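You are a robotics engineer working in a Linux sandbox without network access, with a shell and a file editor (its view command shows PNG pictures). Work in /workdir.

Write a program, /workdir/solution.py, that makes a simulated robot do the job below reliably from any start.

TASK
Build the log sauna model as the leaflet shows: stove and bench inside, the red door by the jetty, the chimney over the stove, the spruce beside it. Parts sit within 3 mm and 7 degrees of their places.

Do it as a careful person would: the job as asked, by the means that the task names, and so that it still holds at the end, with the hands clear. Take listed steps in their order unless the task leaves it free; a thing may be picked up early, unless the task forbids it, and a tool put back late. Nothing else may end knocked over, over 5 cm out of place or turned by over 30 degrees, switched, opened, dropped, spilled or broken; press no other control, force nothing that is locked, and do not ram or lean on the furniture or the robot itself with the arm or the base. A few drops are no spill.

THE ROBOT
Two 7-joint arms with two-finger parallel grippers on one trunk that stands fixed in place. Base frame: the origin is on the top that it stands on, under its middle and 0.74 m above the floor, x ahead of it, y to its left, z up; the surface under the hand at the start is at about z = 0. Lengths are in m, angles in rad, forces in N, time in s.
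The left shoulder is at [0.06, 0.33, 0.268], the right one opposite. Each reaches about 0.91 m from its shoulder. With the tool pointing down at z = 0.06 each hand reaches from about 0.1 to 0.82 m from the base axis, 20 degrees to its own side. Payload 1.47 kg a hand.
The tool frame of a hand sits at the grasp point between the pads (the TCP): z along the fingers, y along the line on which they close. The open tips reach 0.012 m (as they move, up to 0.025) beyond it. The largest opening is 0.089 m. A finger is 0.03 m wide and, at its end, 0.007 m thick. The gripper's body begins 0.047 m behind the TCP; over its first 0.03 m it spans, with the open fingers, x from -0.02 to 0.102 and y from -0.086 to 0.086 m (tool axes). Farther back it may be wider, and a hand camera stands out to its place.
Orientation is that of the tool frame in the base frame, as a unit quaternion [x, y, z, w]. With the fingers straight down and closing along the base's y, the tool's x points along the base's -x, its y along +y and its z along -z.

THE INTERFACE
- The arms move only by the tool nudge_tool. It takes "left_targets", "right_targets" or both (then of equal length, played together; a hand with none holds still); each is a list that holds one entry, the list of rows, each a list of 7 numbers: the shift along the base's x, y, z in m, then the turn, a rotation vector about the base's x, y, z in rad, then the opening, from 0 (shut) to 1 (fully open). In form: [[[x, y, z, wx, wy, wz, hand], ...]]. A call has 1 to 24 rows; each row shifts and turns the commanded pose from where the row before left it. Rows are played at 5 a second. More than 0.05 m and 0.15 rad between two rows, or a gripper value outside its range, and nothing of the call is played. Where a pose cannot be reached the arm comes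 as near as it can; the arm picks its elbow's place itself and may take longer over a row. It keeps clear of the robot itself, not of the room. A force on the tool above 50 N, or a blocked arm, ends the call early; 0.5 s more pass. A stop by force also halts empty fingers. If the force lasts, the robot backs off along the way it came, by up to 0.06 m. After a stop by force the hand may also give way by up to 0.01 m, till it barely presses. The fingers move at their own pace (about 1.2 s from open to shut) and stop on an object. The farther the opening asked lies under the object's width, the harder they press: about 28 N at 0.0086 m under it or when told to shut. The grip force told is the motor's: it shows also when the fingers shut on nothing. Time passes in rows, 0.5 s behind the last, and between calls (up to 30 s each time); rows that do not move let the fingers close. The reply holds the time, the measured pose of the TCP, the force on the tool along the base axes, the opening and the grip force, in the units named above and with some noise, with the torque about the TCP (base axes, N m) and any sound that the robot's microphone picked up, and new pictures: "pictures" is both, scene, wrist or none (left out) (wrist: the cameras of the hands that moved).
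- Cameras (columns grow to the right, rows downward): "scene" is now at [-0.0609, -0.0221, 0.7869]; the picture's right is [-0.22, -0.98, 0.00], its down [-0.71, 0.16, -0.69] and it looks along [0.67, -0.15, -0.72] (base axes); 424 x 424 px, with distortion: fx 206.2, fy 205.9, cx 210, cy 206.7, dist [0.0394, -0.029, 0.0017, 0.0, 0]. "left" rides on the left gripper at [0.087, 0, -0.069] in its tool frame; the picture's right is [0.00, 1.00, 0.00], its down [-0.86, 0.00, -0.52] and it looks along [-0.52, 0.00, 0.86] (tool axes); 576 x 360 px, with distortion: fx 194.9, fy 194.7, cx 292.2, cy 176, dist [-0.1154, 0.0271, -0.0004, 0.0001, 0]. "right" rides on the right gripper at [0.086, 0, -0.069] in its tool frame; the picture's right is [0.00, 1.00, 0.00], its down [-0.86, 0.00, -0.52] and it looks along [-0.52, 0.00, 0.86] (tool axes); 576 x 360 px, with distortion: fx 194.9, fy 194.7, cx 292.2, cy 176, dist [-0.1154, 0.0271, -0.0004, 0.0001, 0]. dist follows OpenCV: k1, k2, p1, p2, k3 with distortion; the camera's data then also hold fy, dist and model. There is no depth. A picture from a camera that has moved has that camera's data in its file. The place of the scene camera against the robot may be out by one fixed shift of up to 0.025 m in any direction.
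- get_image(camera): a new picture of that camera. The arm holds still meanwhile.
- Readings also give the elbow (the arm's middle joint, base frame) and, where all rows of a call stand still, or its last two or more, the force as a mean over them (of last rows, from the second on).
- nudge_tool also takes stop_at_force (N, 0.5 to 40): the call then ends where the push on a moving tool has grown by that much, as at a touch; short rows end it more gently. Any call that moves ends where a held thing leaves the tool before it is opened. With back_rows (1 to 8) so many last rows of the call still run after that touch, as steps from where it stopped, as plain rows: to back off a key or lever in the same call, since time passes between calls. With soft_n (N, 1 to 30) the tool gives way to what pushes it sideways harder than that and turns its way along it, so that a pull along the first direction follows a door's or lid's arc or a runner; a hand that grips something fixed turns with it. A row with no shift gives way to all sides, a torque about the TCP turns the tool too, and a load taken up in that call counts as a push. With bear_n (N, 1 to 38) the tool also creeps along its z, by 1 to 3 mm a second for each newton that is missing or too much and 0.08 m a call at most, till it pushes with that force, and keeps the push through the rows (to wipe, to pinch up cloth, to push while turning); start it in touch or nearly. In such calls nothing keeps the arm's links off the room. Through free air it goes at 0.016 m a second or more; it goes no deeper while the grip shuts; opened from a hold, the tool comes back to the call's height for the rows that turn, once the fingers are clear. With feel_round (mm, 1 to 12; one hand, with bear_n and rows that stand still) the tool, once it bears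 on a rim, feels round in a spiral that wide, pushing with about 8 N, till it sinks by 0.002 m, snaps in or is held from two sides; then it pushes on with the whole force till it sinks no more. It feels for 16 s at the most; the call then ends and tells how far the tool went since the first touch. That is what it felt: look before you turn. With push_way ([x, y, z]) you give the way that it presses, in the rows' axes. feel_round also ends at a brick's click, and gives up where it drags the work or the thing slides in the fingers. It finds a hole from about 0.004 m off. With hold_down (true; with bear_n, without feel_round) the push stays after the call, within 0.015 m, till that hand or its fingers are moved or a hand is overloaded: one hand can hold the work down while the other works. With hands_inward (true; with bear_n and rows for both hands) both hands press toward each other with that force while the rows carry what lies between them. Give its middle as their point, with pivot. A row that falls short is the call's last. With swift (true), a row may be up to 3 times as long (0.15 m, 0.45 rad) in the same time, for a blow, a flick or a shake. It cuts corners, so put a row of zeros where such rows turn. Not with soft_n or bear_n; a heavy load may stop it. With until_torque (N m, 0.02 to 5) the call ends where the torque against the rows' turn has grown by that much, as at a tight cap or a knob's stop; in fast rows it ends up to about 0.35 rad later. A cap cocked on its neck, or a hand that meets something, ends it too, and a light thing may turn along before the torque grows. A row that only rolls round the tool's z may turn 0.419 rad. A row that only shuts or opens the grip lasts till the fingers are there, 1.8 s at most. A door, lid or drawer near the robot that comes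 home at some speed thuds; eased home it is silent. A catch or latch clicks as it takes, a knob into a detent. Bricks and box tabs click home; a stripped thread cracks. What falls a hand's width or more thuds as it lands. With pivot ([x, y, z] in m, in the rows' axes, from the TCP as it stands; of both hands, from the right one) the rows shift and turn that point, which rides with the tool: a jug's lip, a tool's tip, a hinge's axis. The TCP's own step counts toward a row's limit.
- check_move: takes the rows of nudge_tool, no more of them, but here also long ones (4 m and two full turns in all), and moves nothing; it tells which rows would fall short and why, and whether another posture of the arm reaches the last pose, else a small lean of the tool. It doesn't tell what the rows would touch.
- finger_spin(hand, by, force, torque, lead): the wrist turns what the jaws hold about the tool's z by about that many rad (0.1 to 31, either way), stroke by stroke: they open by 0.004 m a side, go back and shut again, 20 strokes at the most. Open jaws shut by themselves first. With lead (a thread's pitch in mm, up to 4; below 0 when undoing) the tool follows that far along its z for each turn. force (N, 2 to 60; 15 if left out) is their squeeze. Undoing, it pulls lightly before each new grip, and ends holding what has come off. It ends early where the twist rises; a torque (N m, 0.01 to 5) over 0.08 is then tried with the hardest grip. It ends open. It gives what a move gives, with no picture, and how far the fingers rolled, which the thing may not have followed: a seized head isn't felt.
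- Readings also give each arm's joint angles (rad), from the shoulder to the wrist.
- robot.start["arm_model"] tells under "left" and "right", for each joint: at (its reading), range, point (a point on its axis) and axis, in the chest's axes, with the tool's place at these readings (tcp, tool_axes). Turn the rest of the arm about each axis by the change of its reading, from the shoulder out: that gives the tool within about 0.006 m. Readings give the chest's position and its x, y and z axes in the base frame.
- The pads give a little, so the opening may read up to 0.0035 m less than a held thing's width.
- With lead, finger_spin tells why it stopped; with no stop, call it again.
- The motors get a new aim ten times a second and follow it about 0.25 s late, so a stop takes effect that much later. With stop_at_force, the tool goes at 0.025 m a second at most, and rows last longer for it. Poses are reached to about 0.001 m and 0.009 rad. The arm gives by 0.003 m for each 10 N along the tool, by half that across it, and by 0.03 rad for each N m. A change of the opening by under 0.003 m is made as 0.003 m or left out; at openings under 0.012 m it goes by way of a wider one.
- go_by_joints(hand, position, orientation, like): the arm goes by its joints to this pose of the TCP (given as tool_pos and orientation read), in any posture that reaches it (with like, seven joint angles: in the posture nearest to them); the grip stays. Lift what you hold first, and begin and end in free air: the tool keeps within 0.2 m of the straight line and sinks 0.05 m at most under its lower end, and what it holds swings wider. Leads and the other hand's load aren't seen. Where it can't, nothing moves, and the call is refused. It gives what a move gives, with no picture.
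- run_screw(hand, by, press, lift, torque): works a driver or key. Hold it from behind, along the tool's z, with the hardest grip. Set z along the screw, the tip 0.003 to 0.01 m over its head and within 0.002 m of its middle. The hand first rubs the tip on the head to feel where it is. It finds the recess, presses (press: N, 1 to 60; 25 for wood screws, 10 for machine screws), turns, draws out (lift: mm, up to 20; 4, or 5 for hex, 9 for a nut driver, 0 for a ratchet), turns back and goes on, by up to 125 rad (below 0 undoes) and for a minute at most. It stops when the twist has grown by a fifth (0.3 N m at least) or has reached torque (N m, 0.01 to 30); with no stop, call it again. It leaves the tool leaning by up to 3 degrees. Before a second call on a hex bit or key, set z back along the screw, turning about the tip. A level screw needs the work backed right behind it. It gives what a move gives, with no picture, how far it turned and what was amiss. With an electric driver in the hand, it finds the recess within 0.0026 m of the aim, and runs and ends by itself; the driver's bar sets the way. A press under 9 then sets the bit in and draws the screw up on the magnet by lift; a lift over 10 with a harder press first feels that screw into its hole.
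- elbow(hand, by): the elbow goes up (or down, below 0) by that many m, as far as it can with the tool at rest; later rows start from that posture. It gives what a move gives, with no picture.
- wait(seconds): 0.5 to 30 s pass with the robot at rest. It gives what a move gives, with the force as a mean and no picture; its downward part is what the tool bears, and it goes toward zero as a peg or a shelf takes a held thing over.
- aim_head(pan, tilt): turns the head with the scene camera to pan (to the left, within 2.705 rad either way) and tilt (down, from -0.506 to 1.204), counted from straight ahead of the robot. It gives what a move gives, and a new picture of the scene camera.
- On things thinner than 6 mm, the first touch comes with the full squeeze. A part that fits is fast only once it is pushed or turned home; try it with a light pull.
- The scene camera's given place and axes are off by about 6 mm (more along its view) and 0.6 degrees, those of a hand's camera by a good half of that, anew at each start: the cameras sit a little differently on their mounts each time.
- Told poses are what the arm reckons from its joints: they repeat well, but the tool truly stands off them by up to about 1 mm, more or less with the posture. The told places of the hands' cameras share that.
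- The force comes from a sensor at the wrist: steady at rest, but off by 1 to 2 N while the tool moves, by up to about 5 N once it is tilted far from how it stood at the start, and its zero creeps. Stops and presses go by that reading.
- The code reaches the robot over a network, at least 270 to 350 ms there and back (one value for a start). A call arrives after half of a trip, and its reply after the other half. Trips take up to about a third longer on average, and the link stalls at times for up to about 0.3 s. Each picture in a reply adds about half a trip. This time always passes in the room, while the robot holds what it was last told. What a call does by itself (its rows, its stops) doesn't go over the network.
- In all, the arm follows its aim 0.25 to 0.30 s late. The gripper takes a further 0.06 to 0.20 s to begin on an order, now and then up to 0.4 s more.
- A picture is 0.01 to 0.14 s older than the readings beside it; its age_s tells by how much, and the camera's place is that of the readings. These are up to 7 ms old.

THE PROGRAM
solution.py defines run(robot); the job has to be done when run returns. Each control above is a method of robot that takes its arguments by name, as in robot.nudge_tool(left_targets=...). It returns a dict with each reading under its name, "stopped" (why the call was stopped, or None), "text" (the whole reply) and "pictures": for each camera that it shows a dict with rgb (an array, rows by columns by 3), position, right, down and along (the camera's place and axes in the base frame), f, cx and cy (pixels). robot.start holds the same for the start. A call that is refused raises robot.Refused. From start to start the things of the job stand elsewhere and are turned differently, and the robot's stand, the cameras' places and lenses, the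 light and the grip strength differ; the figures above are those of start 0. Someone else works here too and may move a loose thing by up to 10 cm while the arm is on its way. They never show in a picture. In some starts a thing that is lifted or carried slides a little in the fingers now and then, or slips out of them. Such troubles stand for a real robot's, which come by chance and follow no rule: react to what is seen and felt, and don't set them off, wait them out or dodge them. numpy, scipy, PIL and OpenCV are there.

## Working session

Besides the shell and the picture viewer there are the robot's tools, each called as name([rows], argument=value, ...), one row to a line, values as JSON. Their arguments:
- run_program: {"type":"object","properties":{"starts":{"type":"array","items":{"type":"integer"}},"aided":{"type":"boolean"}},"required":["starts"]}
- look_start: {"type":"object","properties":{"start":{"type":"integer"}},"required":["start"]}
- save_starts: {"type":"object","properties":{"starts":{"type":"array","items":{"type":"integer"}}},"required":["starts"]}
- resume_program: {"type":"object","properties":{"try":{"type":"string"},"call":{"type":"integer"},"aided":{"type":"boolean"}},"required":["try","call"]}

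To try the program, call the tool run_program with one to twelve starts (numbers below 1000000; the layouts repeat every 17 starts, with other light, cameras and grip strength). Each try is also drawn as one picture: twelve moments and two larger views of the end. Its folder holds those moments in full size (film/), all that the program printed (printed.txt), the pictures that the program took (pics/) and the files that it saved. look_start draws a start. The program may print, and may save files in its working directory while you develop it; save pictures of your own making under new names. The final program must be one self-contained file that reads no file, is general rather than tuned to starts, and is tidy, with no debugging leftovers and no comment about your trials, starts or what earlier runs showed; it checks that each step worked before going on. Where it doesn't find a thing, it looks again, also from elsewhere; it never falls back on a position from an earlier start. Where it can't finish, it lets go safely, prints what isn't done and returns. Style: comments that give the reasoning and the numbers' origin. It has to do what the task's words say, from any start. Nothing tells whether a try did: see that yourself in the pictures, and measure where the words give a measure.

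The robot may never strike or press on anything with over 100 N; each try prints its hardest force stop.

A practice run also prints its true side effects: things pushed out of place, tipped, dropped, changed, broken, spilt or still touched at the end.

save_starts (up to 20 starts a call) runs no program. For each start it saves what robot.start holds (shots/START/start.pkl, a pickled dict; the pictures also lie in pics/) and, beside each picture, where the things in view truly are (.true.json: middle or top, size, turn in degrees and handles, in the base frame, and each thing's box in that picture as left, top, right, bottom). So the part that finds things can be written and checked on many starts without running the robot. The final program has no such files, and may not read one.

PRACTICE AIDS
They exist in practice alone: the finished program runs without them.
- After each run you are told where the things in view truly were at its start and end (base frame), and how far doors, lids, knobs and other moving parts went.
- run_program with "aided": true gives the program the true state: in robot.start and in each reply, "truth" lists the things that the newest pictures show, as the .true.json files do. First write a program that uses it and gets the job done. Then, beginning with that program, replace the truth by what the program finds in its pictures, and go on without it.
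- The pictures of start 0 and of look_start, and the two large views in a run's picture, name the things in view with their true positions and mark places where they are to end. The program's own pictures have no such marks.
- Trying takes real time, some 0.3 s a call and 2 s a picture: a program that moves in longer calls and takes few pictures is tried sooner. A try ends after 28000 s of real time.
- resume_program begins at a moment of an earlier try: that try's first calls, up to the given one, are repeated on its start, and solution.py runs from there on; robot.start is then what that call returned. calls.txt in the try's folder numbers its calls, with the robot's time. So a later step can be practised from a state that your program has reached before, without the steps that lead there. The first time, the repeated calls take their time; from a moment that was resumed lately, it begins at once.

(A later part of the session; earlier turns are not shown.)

```bash
cd /workdir && ls -la . src dev && cat mk.sh dev/load.py
```

```text
.:
total 56
drwxr-xr-x  9 agent agent 4096 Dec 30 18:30 .
drwxr-xr-x 22 root  root  4096 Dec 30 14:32 ..
drwxr-xr-x  2 agent agent 4096 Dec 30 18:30 dev
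-rwxr-xr-x  1 agent agent  193 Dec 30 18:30 mk.sh
drwxr-xr-x  2 agent agent 4096 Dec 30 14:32 pics
drwxr-xr-x  8 agent agent 4096 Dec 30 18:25 runs
drwxr-xr-x 19 agent agent 4096 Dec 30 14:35 shots
-rw-r--r--  1 agent agent 7671 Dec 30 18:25 solution.py
drwxr-xr-x  2 agent agent 4096 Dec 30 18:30 src
drwxr-xr-x  3 agent agent 4096 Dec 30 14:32 start0
-rw-r--r--  1 agent agent  875 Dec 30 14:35 tr.py
drwxr-xr-x  2 agent agent 4096 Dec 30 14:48 v

dev:
total 440
drwxr-xr-x 2 agent agent   4096 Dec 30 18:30 .
drwxr-xr-x 9 agent agent   4096 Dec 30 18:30 ..
-rw-r--r-- 1 agent agent 357152 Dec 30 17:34 M.npy
-rw-r--r-- 1 agent agent    883 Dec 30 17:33 ba.py
-rw-r--r-- 1 agent agent   1339 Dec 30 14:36 basic.py
-rw-r--r-- 1 agent agent   8947 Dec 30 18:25 explore2.py
-rw-r--r-- 1 agent agent   7618 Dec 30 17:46 fit0.py
-rw-r--r-- 1 agent agent   5496 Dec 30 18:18 fit1.py
-rw-r--r-- 1 agent agent   1173 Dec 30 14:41 geo.py
-rw-r--r-- 1 agent agent   4108 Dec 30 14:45 kin.py
-rw-r--r-- 1 agent agent    649 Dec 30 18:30 load.py
-rw-r--r-- 1 agent agent    811 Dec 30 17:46 m1.py
-rw-r--r-- 1 agent agent   1529 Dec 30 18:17 m2.py
-rw-r--r-- 1 agent agent   1934 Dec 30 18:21 m3.py
-rw-r--r-- 1 agent agent    388 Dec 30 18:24 m4.py
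-rw-r--r-- 1 agent agent    293 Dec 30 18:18 mounts.pkl
-rw-r--r-- 1 agent agent   1188 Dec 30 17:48 pl.pkl
-rw-r--r-- 1 agent agent    602 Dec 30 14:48 sheet.py

src:
total 28
drwxr-xr-x 2 agent agent 4096 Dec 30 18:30 .
drwxr-xr-x 9 agent agent 4096 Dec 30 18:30 ..
-rw-r--r-- 1 agent agent 8091 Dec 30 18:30 10_geometry.py
-rw-r--r-- 1 agent agent 9699 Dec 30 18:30 20_parts.py
#!/bin/bash
# mk.sh [extra files]: concatenate the sources (and dev tails) into solution.py
cd /workdir; cat src/*.py "$@" > solution.py; python3 -m py_compile solution.py && wc -l solution.py
import glob,pickle,time,sys,os
for _f in sorted(glob.glob('/workdir/src/*.py')): exec(compile(open(_f).read(),_f,'exec'))
np.set_printoptions(precision=3,suppress=True,linewidth=170)
def tile(ims,out,W=1900):
    rows=[];cur=[];x=0
    for im in ims:
        im=im[:,:W]
        if x+im.shape[1]>W: rows.append(cur);cur=[];x=0
        cur.append(im);x+=im.shape[1]
    rows.append(cur); o=[]; W=max(sum(i.shape[1] for i in r) for r in rows)
    for r in rows:
        h=max(i.shape[0] for i in r); a=np.zeros((h,W,3),'u1'); x=0
        for i in r: a[:i.shape[0],x:x+i.shape[1]]=i; x+=i.shape[1]
        o.append(a)
    cv2.imwrite(out,np.vstack(o))
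```

```bash
cd /workdir && cat src/10_geometry.py src/20_parts.py
```

```text
import functools
import itertools
from types import SimpleNamespace

import cv2
import numpy as np
from scipy.spatial import ConvexHull
from scipy.spatial.transform import Rotation

MM = 1e-3
DEG = np.pi / 180
UP = np.array([0.0, 0.0, 1.0])


class Trouble(Exception):
    """A step did not work; the caller may look again and retry."""


# ---------------------------------------------------------------------------
# Poses (4 x 4 matrices) and convex bodies
# ---------------------------------------------------------------------------

def pose(position=(0, 0, 0), rotation=np.eye(3)):
    """A pose, or a stack of poses from stacks of positions and rotations."""
    position, rotation = np.asarray(position, float), np.asarray(rotation, float)
    T = np.zeros(np.broadcast_shapes(position.shape[:-1], rotation.shape[:-2]) + (4, 4))
    T[..., :3, :3], T[..., :3, 3], T[..., 3, 3] = rotation, position, 1
    return T


def turn(x=0.0, y=0.0, z=0.0):
    """Rotation matrix of a rotation vector (or a stack of them)."""
    return Rotation.from_rotvec(np.stack(np.broadcast_arrays(x, y, z), -1).astype(float)).as_matrix()


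def inverse(T):
    return np.linalg.inv(T)


def apply(T, points):
    """Points moved by a pose; a stack of poses gives a stack of point sets."""
    origin = T[:3, 3] if T.ndim == 2 else T[..., None, :3, 3]
    return np.asarray(points) @ np.swapaxes(T[..., :3, :3], -1, -2) + origin


def shifted(T, shift):
    return pose(T[..., :3, 3] + shift, T[..., :3, :3])


def twisted(T, twist):
    """T shifted by twist[:3] and turned by twist[3:] about its own origin (base axes)."""
    twist = np.asarray(twist)
    return pose(T[..., :3, 3] + twist[..., :3], turn(*twist[..., 3:].T) @ T[..., :3, :3])


def twist_between(A, B):
    """The twist that takes pose A to pose B."""
    rotation = Rotation.from_matrix(B[..., :3, :3] @ np.swapaxes(A[..., :3, :3], -1, -2))
    return np.concatenate([B[..., :3, 3] - A[..., :3, 3], rotation.as_rotvec()], -1)


def gap(A, B):
    """Distance and angle between two poses."""
    twist = twist_between(A, B)
    return length(twist[..., :3]), length(twist[..., 3:])


def length(v):
    return np.linalg.norm(v, axis=-1)


def unit(v):
    return v / (length(v)[..., None] + 1e-12)


def turn_onto(a, b):
    """The smallest rotation that takes direction a to direction b."""
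    return Rotation.align_vectors([b], [a])[0].as_matrix()


class Solid:
    """A convex body of one colour, from its corner points in mm."""

    def __init__(self, points, colour):
        points = np.array(points, float) * MM
        hull = ConvexHull(points)
        self.colour = colour
        self.corners = points[hull.vertices]
        self.triangles = points[hull.simplices]
        _, first = np.unique(np.round(hull.equations, 5) + 0.0, axis=0, return_index=True)
        self.planes = hull.equations[first]

    def edges(self):
        """Both ends and both face normals of each edge."""
        on_plane = np.abs(self.corners @ self.planes[:, :3].T + self.planes[:, 3]) < 1e-6
        for a, b in itertools.combinations(range(len(self.corners)), 2):
            faces = np.flatnonzero(on_plane[a] & on_plane[b])
            if len(faces) == 2:
                yield self.corners[a], self.corners[b], *self.planes[faces, :3]


def box(x0, x1, y0, y1, z0, z1, colour):
    return Solid(list(itertools.product((x0, x1), (y0, y1), (z0, z1))), colour)


def prism(outline, start, end, colour, axis=0):
    """An outline drawn out along the given axis."""
    return Solid([np.insert(np.array(p, float), axis, s) for p in outline for s in (start, end)], colour)


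def circle(radius, sides, x=0.0, y=0.0):
    angles = (np.arange(sides) + 0.5) * 2 * np.pi / sides
    return [(x + radius * np.cos(a), y + radius * np.sin(a)) for a in angles]


def cone(r0, r1, z0, z1, colour, sides=16, x=0.0, y=0.0):
    return Solid([(*p, z) for r, z in ((r0, z0), (r1, z1)) for p in circle(r, sides, x, y)], colour)


class Shape:
    """A union of convex solids."""

    def __init__(self, solids, spacing=2 * MM):
        self.solids, self.spacing = solids, spacing
        self.corners = np.vstack([s.corners for s in solids])
        self.low, self.high = self.corners.min(0), self.corners.max(0)
        self.middle = (self.low + self.high) / 2
        self.radius = length(self.corners - self.middle).max()
        self.colours = np.array([s.colour for s in solids])
        most = max(len(s.planes) for s in solids)
        self.planes = np.array([np.resize(s.planes, (most, 4)) for s in solids])

    def depths(self, points):
        """Distance of points outside each solid (below 0: inside), as its planes tell it."""
        flat = self.planes.reshape(-1, 4)
        heights = np.asarray(points) @ flat[:, :3].T + flat[:, 3]
        return heights.reshape(*heights.shape[:-1], *self.planes.shape[:2]).max(-1)

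    def crossings(self, points, rays):
        """Where the lines point + t * ray enter and leave each solid (enter > leave: a miss)."""
        flat, size = self.planes.reshape(-1, 4), (-1, *self.planes.shape[:2])
        height = (points @ flat[:, :3].T + flat[:, 3]).reshape(size)
        rate = (rays @ flat[:, :3].T).reshape(size) + 1e-12
        t = -height / rate
        return np.where(rate < 0, t, -np.inf).max(2), np.where(rate > 0, t, np.inf).min(2)

    def hides(self, points, eye):
        """Which of the points (own frame) lie behind this shape for the eye."""
        rays = eye - points
        hidden = length(np.cross(self.middle - points, unit(rays))) < self.radius
        if hidden.any():
            enter, leave = self.crossings(points[hidden], rays[hidden])
            hidden[hidden] = (np.maximum(enter, 0) < np.minimum(leave, 1)).any(1)
        return hidden

    @functools.cache
    def skin(self, spacing):
        """Points all over the surface, the corners among them."""
        points = []
        for a, b, c in np.vstack([s.triangles for s in self.solids]):
            n = int(2 * max(length(b - a), length(c - a), length(c - b)) / spacing) + 1
            i, j = np.triu_indices(n + 1)
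            points.append(a + np.outer(i, b - a) / n + np.outer(n - j, c - a) / n)
        points = np.vstack(points)
        _, first = np.unique(np.round(points / spacing), axis=0, return_index=True)
        points = np.unique(np.round(np.vstack([self.corners, points[first]]), 6), axis=0)
        return points[self.depths(points).min(1) > -0.1 * MM]

    def edges(self):
        """Points along the edges that a camera can see, each with its direction and its two faces."""
        rows = []
        for solid in self.solids:
            for a, b, n1, n2 in solid.edges():
                count = round(length(b - a) / self.spacing)
                rows += [(a + (b - a) * (k + 0.5) / count, unit(b - a), n1, n2) for k in range(count)]
        point, along, n1, n2 = np.array(rows).transpose(1, 0, 2)
        # A small circle round the edge tells a true edge from a buried one
        # and from a flush joint between solids of one colour.
        angles = (np.arange(36) + 0.5) * np.pi / 18
        ring = np.cos(angles)[:, None] * n1[:, None] + np.sin(angles)[:, None] * np.cross(along, n1)[:, None]
        depth = np.stack([self.depths(point + 0.05 * MM * ring[:, k]) for k in range(36)], 1)
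        filled = depth.min(2) < 0
        colour = np.unique(self.colours, return_inverse=True)[1][depth.argmin(2)]
        rim = filled & ~(np.roll(filled, 1, 1) & np.roll(filled, -1, 1))
        two_colours = np.where(rim, colour, -1).max(1) > np.where(rim, colour, 99).min(1)
        bend = np.abs(filled.sum(1) - 18) * 10 * DEG
        keep = (filled.sum(1) < 36) & ((bend > 15 * DEG) | two_colours)
        return SimpleNamespace(
            point=point[keep], along=along[keep], n1=n1[keep], n2=n2[keep],
            outward=unit(-(ring * filled[..., None]).sum(1))[keep],
            convex=filled.sum(1)[keep] < 17,
            # The facets of a round body show only where they form its outline.
            sharp=((bend > 35 * DEG) | two_colours)[keep])


# ---------------------------------------------------------------------------
# The kit. Sizes in mm, measured by fitting these solids to close pictures.
# ---------------------------------------------------------------------------

CABIN_X, CABIN_Y = -22, 18      # middle of the cabin on the plinth; the water lies toward -y
END_WALL, SIDE_WALL = 62, 42    # from that middle to the walls, and so to the logs' notches
NOTCH = 7.6                     # half a notch; a log is 14 wide
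LOG_HEIGHT = 19.6
LAWN, SOCKET_FLOOR = 20, 12     # heights on the plinth
STOVE_AT, BENCH_AT, SPRUCE_AT = (13, 18), (-55, 18), (92, 30)
COLLAR_X = 35                   # from the roof's middle to the chimney's collar
TRAY_HEIGHT = 9 * MM


def runs_between_notches(half_length, notch_at):
    return ((-half_length, -notch_at - NOTCH), (-notch_at + NOTCH, notch_at - NOTCH),
            (notch_at + NOTCH, half_length))


def log_shape(half_length, notch_at, door=False):
    top = LOG_HEIGHT / 2
    section = [(sy * y, sz * z) for sy in (1, -1) for sz in (1, -1) for y, z in ((7, top - 2), (5, top))]
    solids = [prism(section, a, b, "wood") for a, b in runs_between_notches(half_length, notch_at)]
    solids += [box(x - NOTCH, x + NOTCH, -7, 7, -4.4, 4.4, "wood") for x in (-notch_at, notch_at)]
    if door:
        solids += [box(-15, 15, 5.6 * s, 8 * s, -9.2, 9.2, "red") for s in (1, -1)]
    return Shape(solids)


def gable_shape():
    solids = [prism([(-60, 4.8), (60, 4.8), (60, 7), (0, 43), (-60, 7)], -7, 7, "wood", axis=1)]
    solids += [box(a, b, -7, 7, 0, 4.8, "wood") for a, b in runs_between_notches(60, SIDE_WALL)]
    return Shape(solids + [box(-7, 7, -7.15, 7.15, 14, 28, "glass")])


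def roof_shape():
    def on_slope(x0, x1, y0, y1):
        return prism([(y, z) for y in (y0, y1) for z in (47.7 - 0.6 * abs(y), 59.6)], x0, x1, "slate")

    a, b, c, d = COLLAR_X + np.array([-13.4, -9.3, 9.3, 13.4])
    solids = [prism([(0, 43), (72 * s, 0), (74.3 * s, 3.12), (0, 47.7)], -85, 85, "slate") for s in (1, -1)]
    solids += [on_slope(-85, a, -6, 6), on_slope(d, 85, -6, 6), on_slope(a, b, -9.3, 9.3),
               on_slope(c, d, -9.3, 9.3), on_slope(a, d, 9.3, 13.4), on_slope(a, d, -13.4, -9.3)]
    # The beam underneath drops between the gables and so sets the roof's place.
    return Shape(solids + [box(-54.4, 54.4, -4, 4, 29, 41, "wood")], 3 * MM)


def block_with_lead_in(x, y, height, colour):
    """A block whose foot is chamfered to find its socket."""
    levels = ((1, 0), (0, 1), (0, height))
    return Solid([(sx * (x - c), sy * (y - c), z) for sx in (1, -1) for sy in (1, -1) for c, z in levels], colour)


def stove_shape():
    stones = [cone(3.6, 3.0, 30.7, 35, "stone", 10, 4 * sx, 4 * sy) for sx in (1, -1) for sy in (1, -1)]
    return Shape([block_with_lead_in(11, 11, 30.7, "iron")] + stones, 1.5 * MM)


def bench_shape():
    return Shape([block_with_lead_in(13, 22, 19, "pale"), box(-13, 0.7, -22, 22, 19, 31.7, "pale")], 1.5 * MM)


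def chimney_shape():
    return Shape([block_with_lead_in(9, 9, 37.8, "brick"), box(-10, 10, -10, 10, 37.8, 40.4, "stone"),
                  box(-4.5, 4.5, -4.5, 4.5, 40.4, 40.6, "iron")], 1.5 * MM)


def spruce_shape():
    tiers = ((14.7, 13.5, 16, 28.6), (12.5, 10.7, 28.6, 40), (9.7, 7.8, 40, 53), (6.8, 4.5, 53, 66.7))
    return Shape([block_with_lead_in(10, 10, 8, "grass"), cone(4, 4, 8, 16, "bark", 12)]
                 + [cone(*tier, "fir") for tier in tiers], 1.5 * MM)


def plinth_shape():
    def layer(x0, x1, y0, y1, holes, colour):
        solids = []
        for a, b, c, d in holes:
            solids += [box(*xy, SOCKET_FLOOR, LAWN, colour) for xy in ((x0, a, y0, y1), (a, b, y0, c), (a, b, d, y1))]
            x0 = b
        return solids + [box(x0, x1, y0, y1, SOCKET_FLOOR, LAWN, colour)]

    def socket(at, x, y):
        return at[0] - x, at[0] + x, at[1] - y, at[1] + y

    floor = (CABIN_X - END_WALL, CABIN_X + END_WALL, CABIN_Y - 49, CABIN_Y + 49)
    solids = [box(-115, 115, -90, 90, 2, SOCKET_FLOOR, "red"), box(-115, 115, -90, -62, SOCKET_FLOOR, 20.2, "water"),
              box(-56, 12, -51.5, -34, LAWN, 22.7, "wood"), box(-33, -11, -88.3, -51.5, LAWN, 22.4, "wood")]
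    solids += layer(-115, 115, -62, 90, [floor, socket(SPRUCE_AT, 10.4, 10.4)], "grass")
    solids += layer(*floor, [socket(BENCH_AT, 13.4, 22.4), socket(STOVE_AT, 11.4, 11.4)], "pale")
    for x in floor[:2]:
        section = [(x + s * w, z) for s in (1, -1) for w, z in ((7, LAWN), (7, 27.8), (5, 29.9))]
        solids += [prism(section, CABIN_Y + a, CABIN_Y + b, "wood", axis=1)
                   for a, b in runs_between_notches(60, SIDE_WALL)]
        solids += [box(x - 7, x + 7, y - NOTCH, y + NOTCH, LAWN, 24, "wood")
                   for y in (CABIN_Y - SIDE_WALL, CABIN_Y + SIDE_WALL)]
    return Shape(solids, 3 * MM)


class Kind:
    """A sort of thing: its shape, the turns that leave it alike, the sides that it can lie on
    (as the way down in its own frame, upright first) and the lines along which jaws may close on it."""

    def __init__(self, name, shape, symmetries, downs, grip_axes=()):
        self.name, self.shape = name, shape
        self.symmetries = pose(rotation=[turn()] + list(symmetries))
        self.downs = unit(np.array(downs, float))
        self.grip_axes = unit(np.array(grip_axes, float).reshape(-1, 3))

    def resting(self, down, x, y, yaw, ground):
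        """Pose(s) of the thing lying on that side with its middle over (x, y)."""
        lying = turn_onto(down, -UP)
        height = -((self.shape.corners - self.shape.middle) @ lying[2]).min()
        middle = np.stack(np.broadcast_arrays(x, y, ground + height), -1)
        return pose(middle, turn(z=yaw) @ lying) @ pose(-self.shape.middle)


X, Y, Z = np.eye(3)
HALF_TURNS = [turn(*np.pi * axis) for axis in (X, Y, Z)]
QUARTER_TURNS = [turn(z=k * np.pi / 2) for k in (1, 2, 3)]
ROUND_ABOUT = [np.array([np.cos(a), np.sin(a), 0]) for a in np.arange(8) * np.pi / 8]

PLINTH = Kind("plinth", plinth_shape(), [], [-Z])
DOOR_LOG = Kind("door log", log_shape(80, END_WALL, door=True), HALF_TURNS, [-Z, Y], [Y, Z])
LONG_LOG = Kind("long log", log_shape(80, END_WALL), HALF_TURNS, [-Z, Y], [Y, Z])
SHORT_LOG = Kind("short log", log_shape(60, SIDE_WALL), HALF_TURNS, [-Z, Y], [Y, Z])
GABLE = Kind("gable", gable_shape(), HALF_TURNS[2:], [-Z, Y, (0.6, 0, 1)], [Y, Z])
ROOF = Kind("roof", roof_shape(), [], [-Z], [Y])
STOVE = Kind("stove", stove_shape(), QUARTER_TURNS, [-Z, X, Z], [X, Y, Z])
BENCH = Kind("bench", bench_shape(), [], [-Z, -X, X, Y, -Y, (1, 0, 1), Z], [X, Y, Z])
CHIMNEY = Kind("chimney", chimney_shape(), QUARTER_TURNS, [-Z, (1, 0, -0.027), Z], [X, Y, Z])
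# A fallen spruce rests on its crown, tip down by 11 degrees, at any roll.
SPRUCE = Kind("spruce", spruce_shape(), QUARTER_TURNS, [-Z] + [a + 0.2 * Z for a in ROUND_ABOUT[:4]], ROUND_ABOUT)


def building_steps():
    """The leaflet's steps in their order: (kind, its place on the plinth)."""
    def at(x, y, z, yaw=0.0):
        return pose(np.array([x, y, z]) * MM, turn(z=yaw))

    steps = [(BENCH, at(*BENCH_AT, SOCKET_FLOOR)), (STOVE, at(*STOVE_AT, SOCKET_FLOOR))]
    for course in range(3):
        # Side walls start on the lawn, end walls on the sills, half a log higher.
        z = LAWN + (course + 0.5) * LOG_HEIGHT
        steps += [(DOOR_LOG, at(CABIN_X, CABIN_Y - SIDE_WALL, z)), (LONG_LOG, at(CABIN_X, CABIN_Y + SIDE_WALL, z))]
        kind, z = (SHORT_LOG, z + 10) if course < 2 else (GABLE, z + 10 - LOG_HEIGHT / 2)
        steps += [(kind, at(CABIN_X + side * END_WALL, CABIN_Y, z, np.pi / 2)) for side in (-1, 1)]
    return steps + [(ROOF, at(CABIN_X, CABIN_Y, z)), (SPRUCE, at(*SPRUCE_AT, SOCKET_FLOOR)),
                    (CHIMNEY, at(CABIN_X + COLLAR_X, CABIN_Y, z + 47.7))]


# ---------------------------------------------------------------------------
# The hand, in its tool frame
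# ---------------------------------------------------------------------------

FULL_OPENING = 0.0887
CAMERA_MOUNT = pose([0.0867, 0, -0.069], turn(-0.4254, -0.4256, 1.5282))    # as the robot tells it


def fingertip(opening):
    """How far the tips reach past the TCP. Each finger swings on 55 mm links, which gives
    the stated 12 mm when open and 25 mm when nearly shut."""
    return np.sqrt(0.055 ** 2 - (opening / 2 - 0.009) ** 2) - 0.030


@functools.cache
def _hand_shape(opening_mm):
    def link(a, b, radius, half_width):
        return prism(circle(radius, 8, *a) + circle(radius, 8, *b), -half_width, half_width, "finger")

    y, tip = opening_mm / 2, fingertip(opening_mm * MM) / MM
    root, joint = np.array([35, -91]), np.array([y + 26, tip - 61])
    way = (joint - root) / 55
    knuckle = root + 38 * way + 19 * np.array([way[1], -way[0]])
    solids = []
    for s in (1, -1):
        side = np.array([s, 1])
        inner = (joint + (-15, 15)) * side
        solids += [box(-16, 16, s * y, s * (y + 7), tip - 40, tip, "finger"),
                   box(-9, 9, s * (y + 7), s * (y + 13), tip - 45, tip - 8, "finger"),
                   link(inner, joint * side, 7.5, 8), link(joint * side, knuckle * side, 7.5, 7),
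                   link(knuckle * side, root * side, 7.5, 7), link(inner, (20 * s, -76), 6.5, 15)]
    solids += [prism([(-22, -53), (22, -53), (36, -150), (-36, -150)], -48, 48, "body", axis=1),
               box(-54, -25, -18, 18, -122, -78, "body"), cone(42, 42, -200, -150, "body", 8),
               prism([(80, -58), (105, -72), (92, -96), (30, -135), (25, -120), (68, -75)], -16, 16, "camera", axis=1)]
    return Shape(solids)


def hand_shape(opening):
    return _hand_shape(round(opening / MM))


def hand_points(opening):
    return hand_shape(opening).skin(12 * MM)
```

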